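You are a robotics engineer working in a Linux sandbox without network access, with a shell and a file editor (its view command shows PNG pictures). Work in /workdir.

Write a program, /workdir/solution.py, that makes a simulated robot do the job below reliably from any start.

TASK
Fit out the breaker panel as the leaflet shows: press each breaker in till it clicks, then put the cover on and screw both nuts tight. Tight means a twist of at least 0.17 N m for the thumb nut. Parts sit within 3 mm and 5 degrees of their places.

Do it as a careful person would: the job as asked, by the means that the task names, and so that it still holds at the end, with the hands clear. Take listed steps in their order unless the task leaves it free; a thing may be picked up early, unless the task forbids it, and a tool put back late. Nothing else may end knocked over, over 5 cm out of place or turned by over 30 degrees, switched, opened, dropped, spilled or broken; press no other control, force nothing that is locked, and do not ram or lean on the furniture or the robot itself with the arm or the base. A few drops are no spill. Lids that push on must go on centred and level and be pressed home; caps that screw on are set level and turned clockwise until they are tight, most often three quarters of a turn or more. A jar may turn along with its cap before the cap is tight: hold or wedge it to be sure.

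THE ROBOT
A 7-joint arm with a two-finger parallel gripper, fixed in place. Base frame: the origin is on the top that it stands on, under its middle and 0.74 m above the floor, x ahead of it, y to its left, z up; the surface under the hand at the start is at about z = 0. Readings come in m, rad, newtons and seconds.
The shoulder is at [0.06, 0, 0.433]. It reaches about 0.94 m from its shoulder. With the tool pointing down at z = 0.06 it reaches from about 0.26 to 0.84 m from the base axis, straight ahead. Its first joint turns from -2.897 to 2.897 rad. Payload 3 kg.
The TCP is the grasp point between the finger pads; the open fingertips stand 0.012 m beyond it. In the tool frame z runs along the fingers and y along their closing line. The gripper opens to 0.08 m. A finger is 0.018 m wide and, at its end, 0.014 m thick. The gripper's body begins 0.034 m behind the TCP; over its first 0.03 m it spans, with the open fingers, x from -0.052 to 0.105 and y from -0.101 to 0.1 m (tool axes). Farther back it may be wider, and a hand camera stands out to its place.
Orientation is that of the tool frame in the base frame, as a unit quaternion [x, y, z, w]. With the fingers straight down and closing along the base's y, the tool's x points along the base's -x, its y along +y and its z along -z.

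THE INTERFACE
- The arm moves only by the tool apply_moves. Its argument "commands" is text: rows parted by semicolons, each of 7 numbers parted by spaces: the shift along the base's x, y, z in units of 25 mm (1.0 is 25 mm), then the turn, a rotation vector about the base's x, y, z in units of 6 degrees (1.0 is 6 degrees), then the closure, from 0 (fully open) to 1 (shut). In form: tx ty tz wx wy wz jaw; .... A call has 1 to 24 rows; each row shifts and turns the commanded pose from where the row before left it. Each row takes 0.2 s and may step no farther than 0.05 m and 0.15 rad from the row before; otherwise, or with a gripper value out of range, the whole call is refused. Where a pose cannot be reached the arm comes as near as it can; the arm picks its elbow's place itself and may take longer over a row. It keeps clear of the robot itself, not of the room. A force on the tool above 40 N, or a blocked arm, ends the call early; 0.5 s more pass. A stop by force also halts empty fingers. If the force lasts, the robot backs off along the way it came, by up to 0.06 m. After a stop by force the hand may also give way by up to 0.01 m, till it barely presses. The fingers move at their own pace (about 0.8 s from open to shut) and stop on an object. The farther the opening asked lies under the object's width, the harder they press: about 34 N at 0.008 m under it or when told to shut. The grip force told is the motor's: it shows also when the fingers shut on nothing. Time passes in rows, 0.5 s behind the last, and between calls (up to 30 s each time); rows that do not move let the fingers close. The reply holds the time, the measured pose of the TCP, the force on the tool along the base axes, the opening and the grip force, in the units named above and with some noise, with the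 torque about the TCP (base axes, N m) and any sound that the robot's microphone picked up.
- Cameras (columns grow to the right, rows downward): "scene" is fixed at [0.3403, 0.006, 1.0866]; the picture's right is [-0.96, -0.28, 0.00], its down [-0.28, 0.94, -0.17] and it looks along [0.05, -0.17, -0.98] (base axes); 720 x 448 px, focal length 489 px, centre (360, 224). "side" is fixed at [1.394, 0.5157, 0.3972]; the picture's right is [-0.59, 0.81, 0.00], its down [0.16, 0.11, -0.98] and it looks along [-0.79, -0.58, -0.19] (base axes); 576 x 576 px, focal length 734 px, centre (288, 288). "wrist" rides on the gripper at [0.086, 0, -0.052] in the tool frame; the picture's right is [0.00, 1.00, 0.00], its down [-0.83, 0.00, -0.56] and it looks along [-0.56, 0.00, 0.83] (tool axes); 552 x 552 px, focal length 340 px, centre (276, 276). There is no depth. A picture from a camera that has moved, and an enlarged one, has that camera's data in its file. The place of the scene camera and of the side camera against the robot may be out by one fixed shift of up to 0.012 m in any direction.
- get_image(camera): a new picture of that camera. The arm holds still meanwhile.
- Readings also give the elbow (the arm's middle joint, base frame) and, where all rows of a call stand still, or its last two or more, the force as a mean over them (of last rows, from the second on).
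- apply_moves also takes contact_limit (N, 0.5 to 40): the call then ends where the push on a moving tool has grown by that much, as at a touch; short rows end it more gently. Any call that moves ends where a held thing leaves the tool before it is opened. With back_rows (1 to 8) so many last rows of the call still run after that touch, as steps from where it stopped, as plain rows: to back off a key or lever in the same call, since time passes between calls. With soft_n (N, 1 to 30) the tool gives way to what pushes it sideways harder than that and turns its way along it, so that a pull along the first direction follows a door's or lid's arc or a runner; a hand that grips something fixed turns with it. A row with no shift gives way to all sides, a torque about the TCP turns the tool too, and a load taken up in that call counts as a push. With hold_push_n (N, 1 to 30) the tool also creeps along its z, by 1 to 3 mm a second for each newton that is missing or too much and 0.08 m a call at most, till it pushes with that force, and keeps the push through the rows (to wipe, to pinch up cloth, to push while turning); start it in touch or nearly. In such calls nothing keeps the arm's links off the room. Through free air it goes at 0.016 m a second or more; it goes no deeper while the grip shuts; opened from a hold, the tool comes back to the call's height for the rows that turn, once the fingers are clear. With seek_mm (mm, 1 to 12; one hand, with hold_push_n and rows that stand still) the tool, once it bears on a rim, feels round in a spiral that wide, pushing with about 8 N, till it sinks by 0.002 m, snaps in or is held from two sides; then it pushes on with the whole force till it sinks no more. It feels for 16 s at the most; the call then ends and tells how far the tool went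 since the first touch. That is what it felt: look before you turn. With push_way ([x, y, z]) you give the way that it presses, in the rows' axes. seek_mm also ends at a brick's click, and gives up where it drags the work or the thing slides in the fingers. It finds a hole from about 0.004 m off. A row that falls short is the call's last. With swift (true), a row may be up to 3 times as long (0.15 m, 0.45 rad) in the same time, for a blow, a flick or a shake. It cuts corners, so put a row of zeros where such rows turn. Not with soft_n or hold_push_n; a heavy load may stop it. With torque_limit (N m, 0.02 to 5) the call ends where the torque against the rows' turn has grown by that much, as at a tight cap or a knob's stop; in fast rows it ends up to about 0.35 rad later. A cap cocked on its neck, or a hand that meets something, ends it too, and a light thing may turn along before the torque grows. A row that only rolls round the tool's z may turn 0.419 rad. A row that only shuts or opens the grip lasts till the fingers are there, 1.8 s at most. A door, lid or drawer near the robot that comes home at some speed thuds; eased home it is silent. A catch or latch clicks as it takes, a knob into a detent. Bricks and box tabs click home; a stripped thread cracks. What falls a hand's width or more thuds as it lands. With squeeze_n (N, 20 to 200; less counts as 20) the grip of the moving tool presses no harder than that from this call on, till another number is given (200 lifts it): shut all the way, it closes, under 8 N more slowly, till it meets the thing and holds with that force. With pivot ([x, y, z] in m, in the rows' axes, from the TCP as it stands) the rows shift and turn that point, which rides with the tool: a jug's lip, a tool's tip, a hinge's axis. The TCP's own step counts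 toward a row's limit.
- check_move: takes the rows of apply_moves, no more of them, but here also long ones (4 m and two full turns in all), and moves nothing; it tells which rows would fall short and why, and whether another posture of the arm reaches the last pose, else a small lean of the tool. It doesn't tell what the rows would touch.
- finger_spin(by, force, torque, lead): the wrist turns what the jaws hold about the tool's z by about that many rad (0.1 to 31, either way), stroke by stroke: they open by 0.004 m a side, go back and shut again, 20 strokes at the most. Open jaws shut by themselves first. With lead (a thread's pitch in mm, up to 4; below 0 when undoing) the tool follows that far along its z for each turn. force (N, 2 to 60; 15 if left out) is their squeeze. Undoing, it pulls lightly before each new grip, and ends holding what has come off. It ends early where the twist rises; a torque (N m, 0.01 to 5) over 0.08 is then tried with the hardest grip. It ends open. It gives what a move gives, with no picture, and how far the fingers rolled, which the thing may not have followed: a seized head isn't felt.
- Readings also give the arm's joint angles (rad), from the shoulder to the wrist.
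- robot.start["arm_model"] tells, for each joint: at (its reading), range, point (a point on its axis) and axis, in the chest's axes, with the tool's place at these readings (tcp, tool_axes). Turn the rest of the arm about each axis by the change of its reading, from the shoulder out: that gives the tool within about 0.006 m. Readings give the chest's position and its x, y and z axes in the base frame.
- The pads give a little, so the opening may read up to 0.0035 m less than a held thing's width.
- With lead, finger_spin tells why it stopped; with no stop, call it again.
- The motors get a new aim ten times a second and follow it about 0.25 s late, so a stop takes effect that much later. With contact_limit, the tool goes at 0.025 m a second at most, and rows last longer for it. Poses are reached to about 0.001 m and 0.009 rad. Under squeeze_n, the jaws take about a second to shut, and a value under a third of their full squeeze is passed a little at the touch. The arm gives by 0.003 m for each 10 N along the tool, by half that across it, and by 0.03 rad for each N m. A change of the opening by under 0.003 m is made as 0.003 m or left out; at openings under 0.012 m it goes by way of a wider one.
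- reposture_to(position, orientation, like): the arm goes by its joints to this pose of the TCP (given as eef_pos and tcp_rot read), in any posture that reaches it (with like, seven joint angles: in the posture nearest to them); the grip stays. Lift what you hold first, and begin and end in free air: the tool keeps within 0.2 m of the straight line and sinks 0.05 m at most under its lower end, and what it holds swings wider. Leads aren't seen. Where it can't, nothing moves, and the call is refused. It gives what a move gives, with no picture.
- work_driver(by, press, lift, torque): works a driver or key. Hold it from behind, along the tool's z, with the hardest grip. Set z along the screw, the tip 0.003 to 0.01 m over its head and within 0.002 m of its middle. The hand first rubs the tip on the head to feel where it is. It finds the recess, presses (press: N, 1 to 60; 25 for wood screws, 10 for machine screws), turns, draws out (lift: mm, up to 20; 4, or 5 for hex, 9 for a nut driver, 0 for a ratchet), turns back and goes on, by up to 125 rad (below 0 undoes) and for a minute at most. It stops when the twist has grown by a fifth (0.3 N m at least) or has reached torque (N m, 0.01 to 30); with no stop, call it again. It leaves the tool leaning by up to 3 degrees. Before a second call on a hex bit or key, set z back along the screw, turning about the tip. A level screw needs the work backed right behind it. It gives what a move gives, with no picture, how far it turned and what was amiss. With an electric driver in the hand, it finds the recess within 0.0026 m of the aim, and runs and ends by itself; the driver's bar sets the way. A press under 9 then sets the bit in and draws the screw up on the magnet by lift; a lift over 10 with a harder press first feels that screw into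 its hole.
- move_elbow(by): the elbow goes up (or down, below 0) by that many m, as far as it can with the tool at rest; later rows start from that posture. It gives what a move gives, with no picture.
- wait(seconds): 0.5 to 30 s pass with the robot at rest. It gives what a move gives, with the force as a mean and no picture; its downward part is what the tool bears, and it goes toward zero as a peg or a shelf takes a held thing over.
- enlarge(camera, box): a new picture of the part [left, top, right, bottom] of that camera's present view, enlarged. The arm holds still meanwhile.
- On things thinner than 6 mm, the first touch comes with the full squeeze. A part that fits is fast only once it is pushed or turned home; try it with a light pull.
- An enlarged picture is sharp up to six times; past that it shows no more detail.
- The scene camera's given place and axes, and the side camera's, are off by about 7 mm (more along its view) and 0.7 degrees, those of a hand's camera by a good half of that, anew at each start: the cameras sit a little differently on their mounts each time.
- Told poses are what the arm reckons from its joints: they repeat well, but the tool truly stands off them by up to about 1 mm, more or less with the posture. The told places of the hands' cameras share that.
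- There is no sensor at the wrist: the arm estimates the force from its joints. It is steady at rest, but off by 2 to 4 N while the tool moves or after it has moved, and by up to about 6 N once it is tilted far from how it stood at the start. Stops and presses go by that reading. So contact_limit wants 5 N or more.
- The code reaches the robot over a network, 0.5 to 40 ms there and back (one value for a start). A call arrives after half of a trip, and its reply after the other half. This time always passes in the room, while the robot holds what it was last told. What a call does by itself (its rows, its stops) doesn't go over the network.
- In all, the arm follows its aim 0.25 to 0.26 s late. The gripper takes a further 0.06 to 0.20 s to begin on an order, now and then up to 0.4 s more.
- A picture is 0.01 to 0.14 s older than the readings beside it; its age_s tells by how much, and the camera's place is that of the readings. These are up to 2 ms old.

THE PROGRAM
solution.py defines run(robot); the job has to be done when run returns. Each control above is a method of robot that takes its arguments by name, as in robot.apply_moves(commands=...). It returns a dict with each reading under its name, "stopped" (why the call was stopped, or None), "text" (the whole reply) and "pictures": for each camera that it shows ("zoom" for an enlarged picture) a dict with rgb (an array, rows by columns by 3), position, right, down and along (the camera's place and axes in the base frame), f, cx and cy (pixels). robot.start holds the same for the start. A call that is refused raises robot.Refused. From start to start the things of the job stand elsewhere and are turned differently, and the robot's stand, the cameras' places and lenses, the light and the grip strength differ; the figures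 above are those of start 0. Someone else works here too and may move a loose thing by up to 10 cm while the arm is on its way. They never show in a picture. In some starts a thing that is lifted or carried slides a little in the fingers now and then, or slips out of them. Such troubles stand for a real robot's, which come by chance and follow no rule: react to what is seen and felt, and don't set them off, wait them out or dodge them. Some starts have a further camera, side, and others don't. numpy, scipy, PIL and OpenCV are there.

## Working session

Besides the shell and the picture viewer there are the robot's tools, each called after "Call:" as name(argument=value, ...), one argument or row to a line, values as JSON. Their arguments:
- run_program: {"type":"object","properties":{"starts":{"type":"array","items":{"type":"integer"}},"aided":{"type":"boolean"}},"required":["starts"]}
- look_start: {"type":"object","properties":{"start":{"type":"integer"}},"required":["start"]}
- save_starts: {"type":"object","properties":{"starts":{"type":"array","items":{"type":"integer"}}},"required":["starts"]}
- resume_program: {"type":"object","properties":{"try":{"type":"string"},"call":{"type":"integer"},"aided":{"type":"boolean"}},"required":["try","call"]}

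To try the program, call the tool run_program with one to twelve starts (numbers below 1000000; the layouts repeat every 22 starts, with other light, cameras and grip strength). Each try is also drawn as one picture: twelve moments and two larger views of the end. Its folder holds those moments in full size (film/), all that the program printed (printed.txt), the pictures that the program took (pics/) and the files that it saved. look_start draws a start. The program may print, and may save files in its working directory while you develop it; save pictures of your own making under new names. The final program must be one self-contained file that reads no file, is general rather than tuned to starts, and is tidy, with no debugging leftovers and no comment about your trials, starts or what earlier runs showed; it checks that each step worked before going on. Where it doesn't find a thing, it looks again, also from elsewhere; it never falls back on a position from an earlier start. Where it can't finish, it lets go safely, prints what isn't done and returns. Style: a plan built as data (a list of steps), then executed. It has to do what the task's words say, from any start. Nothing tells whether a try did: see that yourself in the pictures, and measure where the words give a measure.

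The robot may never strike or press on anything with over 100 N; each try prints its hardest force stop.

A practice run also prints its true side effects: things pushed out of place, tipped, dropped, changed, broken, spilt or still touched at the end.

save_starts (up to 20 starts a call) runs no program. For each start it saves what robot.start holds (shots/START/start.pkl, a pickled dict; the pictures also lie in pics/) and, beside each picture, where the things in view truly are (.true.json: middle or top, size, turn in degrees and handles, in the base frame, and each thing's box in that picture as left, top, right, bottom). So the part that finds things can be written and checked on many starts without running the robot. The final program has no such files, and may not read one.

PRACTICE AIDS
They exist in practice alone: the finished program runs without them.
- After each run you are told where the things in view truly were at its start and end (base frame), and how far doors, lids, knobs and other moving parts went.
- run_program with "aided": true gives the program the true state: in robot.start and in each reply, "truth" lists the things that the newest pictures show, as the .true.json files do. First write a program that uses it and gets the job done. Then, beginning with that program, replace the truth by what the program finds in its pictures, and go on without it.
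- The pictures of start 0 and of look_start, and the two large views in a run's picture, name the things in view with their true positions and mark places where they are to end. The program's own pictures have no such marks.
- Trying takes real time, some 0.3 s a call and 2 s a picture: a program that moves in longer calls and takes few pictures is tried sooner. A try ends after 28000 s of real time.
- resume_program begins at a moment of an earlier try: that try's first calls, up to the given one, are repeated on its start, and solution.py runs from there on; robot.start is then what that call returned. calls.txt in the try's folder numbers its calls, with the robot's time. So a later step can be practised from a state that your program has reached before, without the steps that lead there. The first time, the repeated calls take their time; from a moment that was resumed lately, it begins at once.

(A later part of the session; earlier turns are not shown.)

```bash
cd /workdir && cat src/e_arm.py src/f_hand.py src/g_grips.py
```

```text
# ---------------------------------------------------------------- clearances and the arm's geometry

FAR = 40 * MM            # clearances are not told apart beyond this
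FULL_GAP = 80 * MM
TIP = 12 * MM            # the fingertips beyond the TCP
CAMERA = shift(0.0864, 0, -0.052) @ turn(Y, -34.22 * DEG) @ turn(Z, np.pi / 2)
DOWN = turn(Y, np.pi)    # fingers straight down, the camera on the base's -x side
PALM = [box(-21, 21, -102, 102, -70, -35), box(-25, 25, -104, 106, -135, -70), box(-46, 46, -46, 46, -170, -100),
        box(-45, 45, -92, 0, -150, -105), box(-53, -29, -18, 18, -84, -45), box(74, 108, -16, 16, -86, -48),
        box(25, 80, -10, 10, -102, -72)]
FIXTURES = [box(-1500, 1500, -1500, 1500, -100, 0), box(-1500, 1500, -1500, 1500, 930, 1000),     # table, cameras
            box(-210, 152, -122, 236, 0, 103), box(-100, 138, -100, 100, 100, 245),                # pedestal, foot
            box(-15, 135, -75, 75, 245, 500), box(-205, -125, 155, 235, 100, 1000)]                # column, pole


def fingers(gap, widest=None):
    """The two fingers at this gap, or all that they sweep between it and the widest."""
    inner, outer = gap / MM / 2, (widest or gap) / MM / 2
    return [box(-half, half, *sorted((side * (inner + near_side), side * (outer + far_side))), z0, z1)
            for side in (-1, 1) for half, near_side, far_side, z0, z1 in
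            ((9, 0, 14.5, -7, 9), (6.5, 0, 14.5, 9, TIP / MM), (10.5, 8, 26, -35, -7))]


def spread(solids):
    """Boxes as poses of their middles and half sizes."""
    solids = np.asarray(solids)
    poses = np.tile(np.eye(4), (len(solids), 1, 1))
    poses[:, :3, 3] = solids.mean(1)
    return poses, (solids[:, 1] - solids[:, 0]) / 2


class Obstacles:
    """Boxes in the room, given as (pose, boxes)."""

    def __init__(self, things):
        self.poses = np.concatenate([pose @ spread(solids)[0] for pose, solids in things])
        self.half = np.concatenate([spread(solids)[1] for _, solids in things])

    def distances(self, points):
        local = np.einsum("nki,kij->nkj", points[:, None] - self.poses[:, :3, 3], self.poses[:, :3, :3])
        return np.linalg.norm(np.maximum(np.abs(local) - self.half, 0), axis=2)

    def clearance(self, poses, solids, grip=np.eye(4)):
        """For each pose, how far at least the boxes that ride on it stay from the obstacles."""
        poses = np.reshape(poses, (-1, 4, 4))
        if len(poses) > 400:
            return np.concatenate([self.clearance(poses[k:k + 400], solids, grip) for k in range(0, len(poses), 400)])
        own, half = spread(solids)
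        riding = (poses[:, None] @ (grip @ own)).reshape(-1, 4, 4)
        half = np.tile(half, (len(poses), 1))
        mine, theirs = np.nonzero(self.distances(riding[:, :3, 3]) < np.linalg.norm(half, axis=1)[:, None] + FAR)
        a, b, back = half[mine], self.half[theirs], riding[mine, :3, :3].transpose(0, 2, 1)
        axes = back @ self.poses[theirs, :3, :3]
        gone = np.einsum("nij,nj->ni", back, self.poses[theirs, :3, 3] - riding[mine, :3, 3])
        size = np.abs(axes)
        gaps = [np.abs(gone) - a - np.einsum("nij,nj->ni", size, b),
                np.abs(np.einsum("nij,ni->nj", axes, gone)) - b - np.einsum("nij,ni->nj", size, a)]
        for i, j, k in ((0, 1, 2), (1, 2, 0), (2, 0, 1)):
            reach = (a[:, [j]] * size[:, k] + a[:, [k]] * size[:, j]
                     + np.roll(b, -1, 1) * np.roll(size[:, i], -2, 1) + np.roll(b, -2, 1) * np.roll(size[:, i], -1, 1))
            gap = np.abs(gone[:, [k]] * axes[:, j] - gone[:, [j]] * axes[:, k]) - reach
            length = np.sqrt(np.maximum(1 - axes[:, i] ** 2, 1e-9))
            gaps.append(np.where(length > 0.01, gap / length, -1))
        result = np.full(len(poses), FAR)
        np.minimum.at(result, mine // len(own), np.hstack(gaps).max(1))
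        return result


class Arm:
    """Forward and inverse kinematics, for many postures at a time."""

    def __init__(self, start):
        model = start["arm_model"]
        chest = frame(start["chest position"], np.transpose(start["chest axes"]))
        self.rest = np.array(model["at"])
        self.low, self.high = np.transpose(model["range"]) + [[0.1], [-0.1]]
        self.low[3] = 0.62      # short of the outstretched elbow
        self.points = carry(chest, model["point"])
        self.axes = np.array([unit(chest[:3, :3] @ axis) for axis in model["axis"]])
        self.tool = chest @ frame(model["tcp"], Rotation.from_matrix(np.transpose(model["tool_axes"])).as_matrix())
        elbow, wrist, head = self.points[[3, 4, 6]]
        hinge, forearm, side, spindle = self.axes[3:]
        balls = [(3, elbow + k * hinge, 0.07) for k in (-0.05, 0.05)]
        balls += [(4, wrist - k * forearm, 0.065) for k in (0.36, 0.29, 0.22)]
        balls += [(4, wrist - k * forearm + 0.07 * side, 0.058) for k in (0.15, 0.08, 0)]
        balls += [(5, wrist, 0.06), (5, (wrist + head) / 2, 0.058)]
        balls += [(5, head + k * spindle, 0.052) for k in (-0.03, 0.03)]
        self.ball_links, self.ball_centres, self.ball_radii = map(np.array, zip(*balls))

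    def links(self, joints):
        changes = np.reshape(joints, (-1, 7)) - self.rest
        turns = Rotation.from_rotvec((changes[..., None] * self.axes).reshape(-1, 3)).as_matrix().reshape(-1, 7, 3, 3)
        links = np.tile(np.eye(4), (len(changes), 7, 1, 1))
        links[..., :3, :3] = turns
        links[..., :3, 3] = self.points - np.einsum("nkij,kj->nki", turns, self.points)
        for k in range(1, 7):
            links[:, k] = links[:, k - 1] @ links[:, k]
        return links

    def tools(self, joints):
        return self.links(joints)[:, 6] @ self.tool

    def clearance(self, joints, obstacles):
        links = self.links(joints)[:, self.ball_links]
        centres = np.einsum("nkij,kj->nki", links[..., :3, :3], self.ball_centres) + links[..., :3, 3]
        gaps = obstacles.distances(centres.reshape(-1, 3)).min(1).reshape(len(links), -1) - self.ball_radii
        return gaps.min(1)

    def strain(self, joints):
        """How awkward postures are: near a stop, or with the elbow swung out."""
        room = np.minimum(joints - self.low, self.high - joints)
        return (np.maximum(1 - room / 0.35, 0) ** 2).sum(-1) + 0.6 * joints[..., 2] ** 2

    def solve(self, goals, seeds, steps=60, relax=1.0):
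        """Postures for the goals, and whether each is reached; relax draws them to easy ones."""
        joints = np.array(seeds, float).reshape(-1, 7)
        goals = np.reshape(goals, (-1, 4, 4))
        for step in range(steps + 1):
            links = self.links(joints)
            tools = links[:, 6] @ self.tool
            swing = rotation_vector(goals[:, :3, :3] @ tools[:, :3, :3].transpose(0, 2, 1))
            error = np.hstack([goals[:, :3, 3] - tools[:, :3, 3], 0.25 * swing])
            if step == steps:
                return joints, np.linalg.norm(error, axis=1) < 0.5 * MM
            axes = np.einsum("nkij,kj->nki", links[..., :3, :3], self.axes)
            points = np.einsum("nkij,kj->nki", links[..., :3, :3], self.points) + links[..., :3, 3]
            slopes = np.dstack([np.cross(axes, tools[:, None, :3, 3] - points), 0.25 * axes])
            wish = 0.3 * (np.maximum(self.low + 0.35 - joints, 0) - np.maximum(joints - self.high + 0.35, 0))
            wish[:, 2] -= 0.1 * joints[:, 2]
            wish *= relax * (step < steps - 12)
            free = np.ones_like(joints)
            for _ in range(2):
                moving = slopes * free[..., None]
                rest = error - np.einsum("nki,nk->ni", moving, wish)
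                square = moving.transpose(0, 2, 1) @ moving + 1e-4 * np.eye(6)
                change = free * wish + (moving @ np.linalg.solve(square, rest[..., None]))[..., 0]
                free *= ~((joints <= self.low) & (change < 0) | (joints >= self.high) & (change > 0))
            change /= np.maximum(np.abs(change).max(1, keepdims=True) / 0.35, 1)
            joints = np.clip(joints + change, self.low, self.high)

    def postures(self, goals, obstacles, room=15 * MM):
        """The easiest clear posture for each goal and its strain, which is infinite where there is none."""
        goals = np.reshape(goals, (-1, 4, 4))
        seeds = np.array([(0, 0.3, 0, 2.2, roll, 0.9, spin) for roll in (0, -1.5, 1.5) for spin in (-2.3, 0.7)])
        seeds = np.tile(seeds, (len(goals), 1, 1))
        wrists = goals[:, :3, 3] - 0.2 * goals[:, :3, 2] - self.points[0]
        seeds[..., 0] = np.arctan2(wrists[:, 1], wrists[:, 0])[:, None]
        joints, reached = self.solve(np.repeat(goals, seeds.shape[1], 0), seeds)
        reached &= self.clearance(joints, obstacles) > room
        strain = np.where(reached, self.strain(joints), np.inf).reshape(len(goals), -1)
        return joints.reshape(len(goals), -1, 7)[np.arange(len(goals)), strain.argmin(1)], strain.min(1)

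    def follow(self, joints, goal):
        """The postures along the tool's straight way to the goal, or None if it can't be followed."""
        start, path = self.tools(joints)[0], [np.asarray(joints, float)]
        distance, angle = apart(start, goal)
        count = int(max(distance / 0.02, angle / 0.1)) + 1
        for k in range(count):
            step, reached = self.solve(between(start, goal, (k + 1) / count), path[-1], 8, 0)
            if not reached[0] or np.abs(step[0] - path[-1]).max() > 0.45:
                return None
            path.append(step[0])


# ---------------------------------------------------------------- moving and looking

HOVER = 75 * MM          # this far back from a grip, the wrist camera looks right at it
ROOM = 25 * MM           # kept round the arm on its longer ways
GIVE = 0.33 * MM         # of the arm for each newton


class Hand:
    """The robot's controls in terms of poses."""

    def __init__(self, robot):
        self.robot = robot
        self.arm = Arm(robot.start)
        self.random = np.random.default_rng(0)
        self.mount = np.eye(4)      # the wrist camera's true place against its told one
        self.closure = 0.0
        self.load = None            # what is held: (its pose in the tool frame, its boxes)
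        self.clicks = 0
        self.note(robot.start)
        told = View(robot.start["pictures"]["wrist"]).told @ inverse(CAMERA)
        self.bias = shift(*self.pose[:3, 3] - told[:3, 3])      # between the camera's told place and the tool's

    def note(self, reply):
        self.reply = reply
        self.pose = frame(reply["eef_pos"], Rotation.from_quat(reply["tcp_rot"]).as_matrix())
        self.joints = np.array(reply["joint angles"], float)
        self.gap = float(reply["finger_gap"])
        self.force = np.array(reply["ft_force"], float)
        sounds = reply.get("text", "").partition("heard:")[2].partition("\n")[0]
        self.clicks += "snap" in sounds or "click" in sounds
        return reply.get("stopped")

    def send(self, steps, **options):
        """Run rows, each a shift and a rotation vector; tells why they were stopped, if they were."""
        rows = [" ".join(f"{value:.4f}" for value in (*step[:3] / (25 * MM), *step[3:] / (6 * DEG), self.closure))
                for step in steps]
        for first in range(0, len(rows), 24):
            if self.note(self.robot.apply_moves(commands="; ".join(rows[first:first + 24]), **options)):
                return self.reply["stopped"]
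        return None

    def move(self, goal, stride=15 * MM, **options):
        """Go straight to the goal."""
        way = offset(self.pose, goal)
        count = int(max(np.linalg.norm(way[:3]) / stride, np.linalg.norm(way[3:]) / 0.08)) + 1
        return self.send([way / count] * count + [np.zeros(6)], **options)

    def ease(self):
        """Rise by as much as the arm has given under its push."""
        self.send([np.r_[max(self.force[2], 0) * GIVE * Z, 0, 0, 0], np.zeros(6)])

    def open(self, gap=FULL_GAP):
        self.closure = float(np.clip(1 - gap / FULL_GAP, 0, 1))
        self.load = None
        self.send([np.zeros(6)] * 3)

    def shut(self, squeeze=200):
        self.closure = 1.0
        self.send([np.zeros(6)] * 4, squeeze_n=squeeze)

    def clearance(self, joints, obstacles):
        tools = self.arm.tools(joints)
        room = np.minimum(self.arm.clearance(joints, obstacles), obstacles.clearance(tools, PALM + fingers(self.gap)))
        if self.load:
            room = np.minimum(room, obstacles.clearance(tools, self.load[1], self.load[0]))
        return room

    def route(self, goal, obstacles):
        """Postures from here to the goal posture, with clear ways between them."""
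        ends = np.array([self.joints, goal])
        tools, tight = self.arm.tools(ends), self.clearance(ends, obstacles)
        inward = -np.c_[tools[:, :2, 3], np.zeros(2)]
        raised = [self.arm.solve([shift(*(rise * Z + pull * way)) @ tool for tool, way in zip(tools, inward)], ends, 20, 0)[0]
                  for rise, pull in ((0.04, 0), (0.1, 0), (0.1, 0.1), (0.2, 0.1), (0.3, -0.2))]
        shares = self.random.random((40, 1))
        scattered = [a + shares * (b - a) + self.random.normal(0, 0.2, (40, 7)) * self.random.random((40, 1)) * 2
                     for a, b in raised[1::2]]
        nodes = np.clip(np.concatenate(raised + scattered), self.arm.low, self.arm.high)
        nodes = np.concatenate([ends, nodes[self.clearance(nodes, obstacles) > min(ROOM, tight.min())]])
        lengths = 0.2 + np.linalg.norm((nodes[:, None] - nodes) * [1, 1.5, 1, 1, 0.5, 0.5, 0.3], axis=2)
        clear = {}

        def passable(a, b):
            if (a, b) not in clear:
                way = np.linspace(nodes[a], nodes[b], int(np.abs(nodes[b] - nodes[a]).max() / 0.03) + 2)
                gone = np.linalg.norm(self.arm.tools(way)[:, None, :3, 3] - tools[:, :3, 3], axis=2)
                needed = np.minimum(ROOM, (tight - 2 * MM + 0.08 * gone).min(1))
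                clear[a, b] = (self.clearance(way, obstacles) > needed).all()
            lengths[a, b] *= clear[a, b]
            return clear[a, b]

        for _ in range(400):
            before, path = dijkstra(lengths, indices=0, return_predecessors=True)[1], [1]
            while path[0] > 0:
                path.insert(0, before[path[0]])
            if path[0] < 0:
                break
            if all(passable(a, b) for a, b in zip(path, path[1:])):
                return nodes[path]
        raise Trouble("no clear way for the arm")

    def travel(self, goal, obstacles):
        """Go to a posture round the obstacles."""
        path = self.route(goal, obstacles)
        for a, b in zip(path, path[1:]):
            for joints in np.linspace(a, b, int((np.abs(b - a) / [0.5, 0.5, 0.5, 0.5, 1, 1, 1.5]).max()) + 2)[1:]:
                tool = self.arm.tools(joints)[0]
                try:
                    stopped = self.note(self.robot.reposture_to(
                        position=tool[:3, 3].tolist(), like=joints.tolist(),
                        orientation=Rotation.from_matrix(tool[:3, :3]).as_quat().tolist()))
                except self.robot.Refused as refusal:
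                    raise Trouble(f"the arm refused its way: {refusal}")
                if stopped:
                    raise Trouble(f"the arm was stopped on its way: {stopped}")

    def view(self, picture):
        """A picture from the wrist, which also tells the tool's pose more finely than the readings do."""
        view = View(picture)
        view.told = self.bias @ view.told
        view.pose = view.told @ self.mount
        self.pose = view.told @ inverse(CAMERA)
        view.blinds = [(self.pose, [solid + [[-1.5 * MM], [1.5 * MM]] for solid in fingers(self.gap)])]
        return view

    def look(self):
        return self.view(self.robot.get_image(camera="wrist")["pictures"]["wrist"])

    def zoom(self, wide, point, size):
        """An enlargement of the wide view, of a square of this size round a point."""
        half = np.clip(size / 2 * wide.scale(point), wide.size[0] / 12, wide.size.min() / 2)
        middle = np.clip(wide.project(point), half, wide.size - half)
        square = [int(round(value)) for value in (*(middle - half), *(middle + half))]
        return self.view(self.robot.enlarge(camera="wrist", box=square)["pictures"]["zoom"])


# ---------------------------------------------------------------- grips

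@dataclass
class Grip:
    pose: np.ndarray     # of the tool, in the part's frame
    width: float
    cost: float = 0.0

    @property
    def opening(self):
        return min(self.width + 14 * MM, FULL_GAP)

    @property
    def hand(self):
        return PALM + fingers(self.width, self.opening)


def pinches(shape, solid, axis, middle, step, turns=range(0, 360, 10), penalty=0.0):
    """Grips on the two faces of a box across one axis, with the pads well on them and the hand clear of the part."""
    others = [k for k in range(3) if k != axis]
    centre, width = solid.mean(0), solid[1, axis] - solid[0, axis]
    ticks = [centre[k] + step * np.arange(-n, n + 1) for k in others
             for n in [int(((solid[1, k] - solid[0, k]) / 2 + 3 * MM) / step)]]
    places = np.tile(centre, (len(ticks[0]) * len(ticks[1]), 1))
    places[:, others] = list(product(*ticks))
    closing, first = np.eye(3)[axis], np.eye(3)[others[0]]
    axes = [np.array([np.cross(side * closing, along), side * closing, along]).T for side in (-1, 1)
            for along in (turn(closing, angle * DEG)[:3, :3] @ first for angle in turns)]
    poses = np.array([frame(place, each) for place in places for each in axes])
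    pad = np.array([(x, 0, z) for x in np.linspace(-7.5, 7.5, 6) for z in np.linspace(-6, 10, 6)]) * MM
    spots = np.einsum("nij,kj->nki", poses[:, :3, :3], pad) + poses[:, None, :3, 3]
    share = ((spots > solid[0]) & (spots < solid[1])).all(2).mean(1)
    lever = np.linalg.norm((poses[:, :3, 3] - middle)[:, others], axis=1)
    cost = penalty + 1.5 * (1 - share) + 15 * lever
    keep = np.flatnonzero(share >= 0.4)
    hand = PALM + fingers(width + 3 * MM, min(width + 14 * MM, FULL_GAP))
    keep = keep[Obstacles([(np.eye(4), shape.hull)]).clearance(poses[keep], hand) > 1.4 * MM]
    return [Grip(poses[k], width, cost[k]) for k in keep]


@cache
def grips(kind):
    """All ways to hold a loose part of this kind."""
    if kind == "nut":
        return [Grip(shift(z=rise) @ turn(Z, yaw * DEG) @ turn(Y, lean * DEG) @ DOWN, 2 * NUT_RADIUS,
                     lean ** 2 / 600 + 100 * (rise - 14.5 * MM))
                for yaw in range(0, 360, 15) for lean in range(-40, 41, 10) for rise in np.array([14.5, 16.5]) * MM]
    if kind == "cover":
        handle, middle = COVER.solids[-1], np.array([0, HANDLE_Y, 0.012])
        return (pinches(COVER, handle, 1, middle, 2.5 * MM, range(0, 360, 10))
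                + pinches(COVER, handle, 0, middle, 2.5 * MM, range(0, 360, 10), 1.0))
    shape, middle = BREAKERS[kind], np.array([0, 0, 0.03])
    half = shape.solids[0][1, 0] / MM
    found = pinches(shape, box(-half, half, -22, 22, 52, 65), 1, middle, 2.5 * MM)
    found += pinches(shape, box(-half, half, -38, 38, 3, 51), 1, middle, 6 * MM, range(0, 360, 15), 1.5)
    found += pinches(shape, box(-half, half, -38, 38, 3, 52), 0, middle, 10 * MM, range(0, 360, 15), 0.3)
    for y0, y1, top in ((-36, -22, 52), (22, 36, 52), (-22, -3, 65), (5, 22, 65)):
        found += pinches(shape, box(-half, half, y0, y1, 0, top), 2, middle, 4 * MM, range(0, 360, 15), 0.3)
    return found
```

```bash
cd /workdir && cat src/h_parts.py src/j_bench.py src/k_survey.py
```

```text
# ---------------------------------------------------------------- finding and following the loose parts

@cache
def skin(kind):
    """Points on a part's surface, their normals scaled by area, and which of them are coloured."""
    if kind == "nut":
        ways = np.array([(np.cos(angle), np.sin(angle), 0) for angle in np.arange(16) * np.pi / 8])
        points = np.concatenate([ways * 6.5 + 14 * Z, ways * 10 + 14 * Z, ways * 12.1 + 11.5 * Z, ways * 12.1 + 6.5 * Z])
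        normals = np.concatenate([np.tile(Z * 11, (16, 1)), np.tile(Z * 15, (16, 1)), ways * 24, ways * 24])
        return points * MM, normals * MM ** 2, np.ones(len(points), bool)
    points, normals, coloured = [], [], []
    for solid, step, colour in zip(SHAPES[kind].solids, (11 * MM, 6 * MM), (False, True)):
        counts = np.maximum(np.round((solid[1] - solid[0]) / step), 1)
        cell = (solid[1] - solid[0]) / counts
        for axis, side in product(range(3), (0, 1)):
            ticks = [[solid[side, k]] if k == axis else solid[0, k] + (np.arange(counts[k]) + 0.5) * cell[k] for k in range(3)]
            for point in product(*ticks):
                points.append(point)
                normals.append(np.eye(3)[axis] * (2 * side - 1) * cell.prod() / cell[axis])
                coloured.append(colour)
    return np.array(points), np.array(normals), np.array(coloured)


@cache
def rests(kind):
    """The poses in which a part lies still on the table, with its middle over the origin; upright comes first."""
    turns = [np.eye(4)] + [turn(axis, angle * DEG) for axis in (Y, X) for angle in (-90, 90) if kind in POLES]
    shape = SHAPES[kind]
    points = np.concatenate([corners(solid) for solid in shape.hull])
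    return [shift(*-carry(each, shape.middle)[:2], -carry(each, points)[:, 2].min()) @ each for each in turns]


def colour_maps(view, cast):
    """How much each pixel looks like each kind of part, and like a breaker's grey body."""
    _, warm, green = (view.tint - cast).transpose(2, 0, 1)
    gold = ramp(green, 0.17, 0.37) * ramp(warm, 0.5, 0.8)
    return {"red": ramp(-green, 0.3, 0.5), "green": ramp(green, 0.25, 0.45) * ramp(-warm, -0.5, -0.3),
            "blue": ramp(-warm, 0.25, 0.45), "yellow": gold, "nut": gold,
            "body": ramp(-warm, -0.24, -0.1) * ramp(warm, -0.6, -0.4) * ramp(-np.abs(green), -0.4, -0.25)}


def colour_cast(views, panel):
    """The tint that the camera gives to the panel's grey walls and tray."""
    points = carry(panel, [(x, y, z) for x in np.linspace(-0.09, 0.09, 9) for y, z in
                           ((-0.02, TRAY_Z), (0, TRAY_Z), (-0.0781, 0.04), (-0.0749, 0.04), (0.0749, 0.04), (0.0781, 0.04))])
    tints = [view.read(view.tint, view.project(points))[view.shows(points, [(panel, PANEL.solids)])] for view in views]
    return np.median(np.concatenate(tints), 0) * [0, 1, 1]


def exposure(view, kind, poses, blinds):
    """For each pose: the pixels of the part's skin points, the areas that they show, and those with nothing in the way."""
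    points, normals, _ = skin(kind)
    spots = np.einsum("nij,kj->nki", poses[:, :3, :3], points) + poses[:, None, :3, 3]
    eyes = np.einsum("nji,nj->ni", poses[:, :3, :3], view.eye - poses[:, :3, 3])[:, None] + 0 * points
    depths = np.maximum((spots - view.eye) @ view.pose[:3, 2], 0.01)
    free = np.maximum(((eyes - points) * normals).sum(2), 0) * view.focal ** 2 / depths ** 3
    facing = free > 0
    free[facing] *= ~hidden(np.broadcast_to(points, eyes.shape)[facing], eyes[facing], SHAPES[kind].solids[:3])
    shown = free.copy()
    shown[free > 0] *= view.shows(spots[free > 0], blinds)
    return view.project(spots), shown, free


def likeness(view, maps, kind, poses, blinds, sliver=3):
    """For each pose: how well the picture's colours suit the part, its share in sight, and its coloured area.

    A colour of which fewer pixels should show than a sliver has gets the benefit of the doubt.
    """
    pixels, shown, free = exposure(view, kind, poses, blinds)
    coloured = skin(kind)[2]
    shares = [((view.read(maps[name], pixels) * shown)[:, which].sum(1) + sliver) / (shown[:, which].sum(1) + sliver)
              for name, which in ((kind, coloured), ("body", ~coloured)) if which.any()]
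    return np.min(shares, 0), shown.sum(1) / free.sum(1), shown[:, coloured].sum(1)


def right_way_round(view, kind, pose, blinds):
    """A breaker's pose or its half turn, whichever suits its rivets, screws and toggle windows; and how clearly."""
    half, poles = SHAPES[kind].solids[0][1, 0] / MM, (np.arange(POLES[kind]) - (POLES[kind] - 1) / 2) * PITCH / MM
    marks = [((x, y, 44), (1, 1, 0)) for x in (-half, half) for y in (27, -12)]
    marks += [((x + aside, -30 + along, 52.5), (0.25, 0, 0)) for x in poles for aside, along in product((-1.8, 1.8), repeat=2)]
    marks += [((x + aside, 9.5, 65), (-0.3, 0, 0)) for x in poles for aside in (-2, 2)]
    points, weights = np.array([mark[0] for mark in marks]) * MM, np.array([mark[1] for mark in marks])
    here, there = carry(pose, points), carry(pose, points * [1, -1, 1])
    seen = np.logical_and(*(view.shows(spots, [(pose, SHAPES[kind].solids), *blinds]) for spots in (here, there)))
    evidence = ((view.read(view.tint, view.project(here)) - view.read(view.tint, view.project(there))) * weights)[seen].sum()
    return (pose if evidence >= 0 else pose @ turn(Z, np.pi)), abs(evidence)


def refine(view, maps, kind, area, pose, blinds):
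    """A part's pose fitted to the picture, with a merit from its edges, its colours and the size of its blob."""
    slack = leeway(0.01, 0.25 if kind in POLES else 1e-3, 1 * MM)
    found = fit([view], SHAPES[kind], pose, slack, blinds, 5 * MM)
    if kind in POLES:
        other, clearness = right_way_round(view, kind, found.pose, blinds)
        found = fit([view], SHAPES[kind], other if clearness > 0.3 else found.pose, slack, blinds, 2 * MM)
    (suits,), (share,), (size,) = likeness(view, maps, kind, found.pose[None], blinds)
    merit = found.support * suits * min(size / area, area / (size + 1e-9)) ** 0.5 * ramp(share, 0.1, 0.4)
    if kind == "nut":
        hole, *face = view.read(view.tint, view.project(carry(found.pose, [(0, 0, NUT_HEIGHT), *skin(kind)[0][:16]])))[:, LIGHT]
        merit *= ramp(np.median(face) - hole, 0, 0.25) * ramp(size / area, 0.55, 0.8)
    return merit, found.pose


def explain(view, maps, kind, blob, level, blinds):
    """The part of this kind, resting on that level, that best explains a blob of its colour, with its merit."""
    centre, area = blob
    points, _, coloured = skin(kind)
    yaws = np.arange(0, 360, 10 if kind in POLES else 360) * DEG
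    poses = np.array([shift(z=level) @ turn(Z, yaw) @ rest for rest in rests(kind)[::2] for yaw in yaws])
    anchors = poses[:, :3, :3] @ points[coloured].mean(0) + poses[:, :3, 3]
    aims = view.on_level(np.tile(centre, (len(poses), 1)), anchors[:, 2:])
    poses[:, :3, 3] += aims - anchors
    for _ in range(2):
        pixels, shown, free = exposure(view, kind, poses, blinds)
        weights = (shown + 1e-3 * free + 1e-9)[:, coloured, None]
        poses[:, :3, 3] += aims - view.on_level((pixels[:, coloured] * weights).sum(1) / weights.sum(1), anchors[:, 2:])
    suits, _, expected = likeness(view, maps, kind, poses, blinds)
    score = suits * np.minimum(expected / area, area / (expected + 1e-9)) ** 0.5
    best = 0.0, poses[0]
    for k in np.argsort(-score)[:6]:
        if score[k] > max(0.5, score.max() - 0.2) and best[0] < 0.75:
            best = max(best, refine(view, maps, kind, area, poses[k], blinds), key=lambda entry: entry[0])
    return best


def blobs(view, colour):
    """Middles and areas of the patches of a colour that are about as big as a breaker's cap or a nut."""
    bridge = max(3, int(2 * MM * view.scale(view.on_level(view.size / 2, 0.02))) | 1)
    mask = cv2.morphologyEx((colour > 0.5).astype(np.uint8), cv2.MORPH_CLOSE, np.ones((bridge, bridge), np.uint8))
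    _, _, stats, centres = cv2.connectedComponentsWithStats(mask)
    found = [(centre + 0.5, area) for centre, area in zip(centres[1:], stats[1:, cv2.CC_STAT_AREA]) if area > 30]
    return [(centre, area) for centre, area in found
            if 100 < area / (MM * view.scale(view.on_level(centre, 0.02))) ** 2 < 8000]


# ---------------------------------------------------------------- what is known of the table

@dataclass(eq=False)
class Part:
    kind: str
    pose: np.ndarray
    quality: float = 0.0       # of the sighting that gave the pose
    seen: int = 0              # the number of the last picture that showed it
    doubts: int = 0            # pictures since then that should have shown it
    fitted: bool = False

    @property
    def shape(self):
        return SHAPES[self.kind]

    @property
    def middle(self):
        return carry(self.pose, self.shape.middle)


class Bench:
    """The panel, the leaflet and the parts, as they were last seen."""

    def __init__(self, panel):
        self.panel = panel
        self.leaflet = None
        self.parts = []
        self.cast = np.zeros(3)
        self.pictures = 0
        self.footing = [np.zeros(2)]     # points that are known to lie on the table

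    @property
    def level(self):
        return self.panel[2, 3]

    def loose(self, kind):
        return [part for part in self.parts if part.kind == kind and not part.fitted]

    def missing(self):
        return [kind for kind, count in KIT.items() if sum(part.kind == kind for part in self.parts) < count]

    def surroundings(self):
        """The leaflet, the wall behind it, and the ends of the table, where other work stands."""
        if self.leaflet is None:
            leaflet, hull = self.panel @ shift(y=0.11) @ LEAFLET_LEAN, [box(-400, 400, -4, 307, -150, 4)]
        else:
            leaflet, hull = self.leaflet, LEAFLET.hull
        wall = carry(inverse(self.panel) @ leaflet, (0, 0.303, 0))[1] / MM + 20
        return [(leaflet, hull), (self.panel, [box(-1500, 1500, wall, 900, 0, 1000), box(390, 1500, -150, 900, 0, 56),
                                               box(560, 1500, -150, 900, 0, 280), box(-1500, -500, -100, 900, 0, 60)])]

    def obstacles(self, *without, table=True):
        parts = [(part.pose, part.shape.hull) for part in self.parts if part not in without]
        return Obstacles([(np.eye(4), FIXTURES[0 if table else 1:]), (self.panel, PANEL.hull), *self.surroundings(), *parts])

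    def blinds(self, *without):
        """What may hide things from a camera."""
        things = [(np.eye(4), FIXTURES[2:]), (self.panel, PANEL.solids[:5])]
        things += [] if self.leaflet is None else [(self.leaflet, LEAFLET.solids)]
        return things + [(part.pose, part.shape.solids) for part in self.parts if part not in without]

    def on_table(self, point):
        """Whether a point lies where the kit's parts can be: before the wall and short of the other work."""
        x, y, _ = carry(inverse(self.panel), point)
        return -0.48 < x < 0.34 and -0.48 < y < 0.3

    def take_in(self, view, enlarge):
        """Bring the parts up to date from a wrist picture; enlarge(point, size) gives a closer view for new ones."""
        self.pictures += 1
        maps = colour_maps(view, self.cast)
        self.follow_cover(view)
        for kind in (*POLES, "nut"):
            for blob in blobs(view, maps[kind]):
                self.follow_blob(view, maps, kind, blob, enlarge)
            for part in self.loose(kind):
                if part.seen < self.pictures:
                    self.follow_edges(view, maps, part)
            spare = sum(part.kind == kind for part in self.parts) - KIT[kind]
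            for part in sorted(self.loose(kind), key=lambda part: (-part.doubts, part.seen, part.quality))[:max(spare, 0)]:
                self.parts.remove(part)

    def follow_edges(self, view, maps, part):
        """Confirm, doubt or forget a part that its colour did not show."""
        blinds, sharpness = self.blinds(part), view.scale(part.middle)
        (suits,), (share,), _ = likeness(view, maps, part.kind, part.pose[None], blinds, (9 * MM * sharpness) ** 2)
        if share < 0.6 or sharpness < 700 or unit(view.eye - part.middle)[2] < 0.25:
            return
        found = fit([view], part.shape, part.pose, leeway(5 * MM, 0.1 if part.kind in POLES else 1e-3, 1 * MM), blinds)
        if suits < 0.3:
            self.parts.remove(part)
        elif suits < 0.6 or found.support < 0.6:
            part.doubts += 1
        elif sharpness > 1300:
            part.pose, part.seen, part.doubts = found.pose, self.pictures, 0

    def owner(self, view, kind, pixel):
        """The known part of this kind whose colour should show at the pixel."""
        points, _, coloured = skin(kind)
        misses = {part: np.linalg.norm(view.project(carry(part.pose, points[coloured])) - pixel, axis=1).min()
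                  / view.scale(part.middle) for part in self.parts if part.kind == kind}
        return min((part for part in misses if misses[part] < 10 * MM), key=misses.get, default=None)

    def follow_blob(self, view, maps, kind, blob, enlarge):
        part = self.owner(view, kind, blob[0])
        blinds = self.blinds(part)
        spot = view.on_level(blob[0], 0.06 if kind in POLES else 0.009)
        if part.fitted if part else not (self.on_table(spot) and view.shows(spot[None], blinds)[0]):
            return
        merit, pose = refine(view, maps, kind, blob[1], part.pose, blinds) if part else (0.0, None)
        if merit < 0.6:
            merit, pose = max((merit + 0.05, pose), explain(view, maps, kind, blob, self.level, blinds), key=lambda entry: entry[0])
        if merit < 0.3:
            return
        middle = carry(pose, SHAPES[kind].middle)
        sharpness = view.scale(middle)
        known = part and near(part.pose, pose, 5 * MM, 8 * DEG)
        if not known and sharpness < 2000:
            close = enlarge(middle, 0.16 if kind in POLES else 0.08)
            maps, sharpness = colour_maps(close, self.cast), close.scale(middle)
            points, _, coloured = skin(kind)
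            expected = close.project(carry(pose, points[coloured].mean(0)))
            blob = min(blobs(close, maps[kind]), key=lambda each: np.linalg.norm(each[0] - expected) / each[1] ** 0.5, default=None)
            if blob is None:
                return
            merit, pose = refine(close, maps, kind, blob[1], pose, blinds)
            if merit < 0.7:
                merit, pose = max((merit, pose), explain(close, maps, kind, blob, self.level, blinds), key=lambda entry: entry[0])
        if not known and merit < 0.5:
            return
        if part is None:
            part = Part(kind, pose)
            self.parts.append(part)
        quality = merit * min(sharpness, 2000) / 2000
        if not known or quality > 0.7 * part.quality:
            part.pose, part.quality = pose, quality
        part.seen, part.doubts = self.pictures, 0

    def follow_cover(self, view):
        part = next((part for part in self.parts if part.kind == "cover"), None)
        blinds = self.blinds(part)
        if part and (part.fitted or view.shows(carry(part.pose, COVER.edges).mean(1), blinds).mean() < 0.5):
            return
        found = search([view], COVER, part.pose, leeway(0.01, 0.05, 3 * MM, 1 * DEG), blinds, (4,)) if part else Fit(np.eye(4))
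        around = carry(self.panel, (0.25, 0, 0))
        if found.support < 0.75 and view.shows(around[None])[0]:
            found = best_fit([found, find_cover(view, around, blinds)])
        if found.support > 0.6 and found.points > 150:
            if part is None:
                part = Part("cover", found.pose)
                self.parts.append(part)
            if found.support > min(0.8, part.quality) or not near(found.pose, part.pose, 20 * MM, 10 * DEG):
                part.pose, part.quality = found.pose, found.support
            part.seen = self.pictures


# ---------------------------------------------------------------- getting to know the table

def go_and_look(hand, bench, target, distance, pitches=(17, 34)):
    """A wrist picture of a point from about that far, or None if the camera can't be brought there."""
    aim = CAMERA[:3, :3] @ unit((0, -0.12, 1))
    tools = np.array([turn(Z, yaw * DEG) @ DOWN @ turn(Y, pitch * DEG) for yaw in range(0, 360, 30) for pitch in pitches])
    eyes = target - distance * tools[:, :3, :3] @ aim
    tools[:, :3, 3] = eyes - tools[:, :3, :3] @ CAMERA[:3, 3]
    obstacles = bench.obstacles()
    joints, strain = hand.arm.postures(tools, obstacles, ROOM)
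    cost = strain + 0.3 * np.abs(joints - hand.joints).sum(1) + np.where(hand.clearance(joints, obstacles) > ROOM, 0, np.inf)
    for k, eye in enumerate(eyes):
        cost[k] += 3 * any(hidden(carry(inverse(pose), [target]), carry(inverse(pose), eye), solids)[0]
                           for pose, solids in bench.blinds()[:3])
    if not np.isfinite(cost.min()):
        return None
    hand.travel(joints[cost.argmin()], obstacles)
    return hand.look()


def lookout(hand, bearing):
    """The posture with the hand drawn in and raised, towards a bearing."""
    tool = shift(*hand.arm.points[0][:2]) @ turn(Z, bearing) @ shift(0.33, 0, 0.42) @ DOWN
    return hand.arm.solve(tool, np.r_[bearing, hand.joints[1:6], 0])[0][0]


def locate_panel(hand):
    """The panel's rough pose, from the fixed cameras or else from the wrist, with the arm at several bearings."""
    found = find_panel(View(hand.robot.start["pictures"]["scene"]))
    fixtures, first = Obstacles([(np.eye(4), FIXTURES)]), hand.joints[0]
    hand.travel(lookout(hand, first), fixtures)
    for bearing in sorted(np.arange(-135, 46, 45) * DEG, key=lambda angle: abs(angle - first)):
        if found.support > 0.68:
            break
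        hand.travel(lookout(hand, bearing), fixtures)
        scene = View(hand.robot.get_image(camera="scene")["pictures"]["scene"])
        found = best_fit([found, find_panel(scene), find_panel(hand.look())])
    if found.support < 0.55:
        raise Trouble("the panel was not found")
    return flat(*found.pose[:2, 3], heading(found.pose[:3, 0]))


def spin_over_panel(hand, bench):
    """Pictures from above the panel, with only the last joint turned between them."""
    obstacles = bench.obstacles()
    tools = [bench.panel @ shift(0, -0.015, 0.22) @ turn(Z, yaw) @ DOWN for yaw in np.arange(4) * np.pi / 2]
    joints, strain = hand.arm.postures(tools, obstacles)
    if not np.isfinite(strain.min()):
        raise Trouble("the panel is out of reach")
    views = []
    for spin in np.linspace(hand.arm.high[6] - 0.4, hand.arm.low[6] + 0.4, 4):
        hand.travel(np.r_[joints[strain.argmin(), :6], spin], obstacles)
        views.append(hand.look())
    return views


def observe(hand, bench, view=None):
    """Take a wrist picture, unless one is given, and bring the bench up to date from it."""
    view = view or hand.look()
    bench.take_in(view, lambda point, size: hand.zoom(view, point, size))
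    return view


def survey(hand):
    """Find the panel, calibrate the wrist camera on it, and find the leaflet and the loose parts."""
    bench = Bench(locate_panel(hand))
    views = spin_over_panel(hand, bench)
    hand.mount, bench.panel, _ = calibrate(views, bench.panel)
    bench.cast = colour_cast(views, bench.panel)
    for x, y in ((0, 0.13), (0.25, -0.02), (0.02, -0.2), (-0.24, -0.15), (-0.22, 0.08)):
        view = go_and_look(hand, bench, carry(bench.panel, (x, y, 0)), 0.36)
        if view:
            views.append(view)
            if bench.leaflet is None:
                found = find_leaflet(views, bench.panel)
                bench.leaflet = found.pose if found.support > 0.5 else None
            observe(hand, bench, view)
    hand.mount, bench.panel, agreeing = calibrate(views, bench.panel)
    if agreeing < 3:
        raise Trouble("the pictures of the panel disagree")
    hunt(hand, bench, bench.panel[:3, 3], lambda: not bench.missing())
    bench.footing += [part.middle[:2] for part in bench.parts] + list(carry(bench.panel, corners(PANEL.hull[4]))[:, :2])
    return bench


def hunt(hand, bench, around, enough):
    """Look the table over, beginning near a point, until enough has been found."""
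    spots = carry(bench.panel, [(x, y, 0) for x in (-0.33, -0.18, 0, 0.18) for y in (-0.32, -0.15, 0, 0.13)])
    for spot in [around, *sorted(spots, key=lambda spot: np.linalg.norm(spot - around))]:
        if enough():
            return
        view = go_and_look(hand, bench, spot, 0.28)
        if view:
            observe(hand, bench, view)
```

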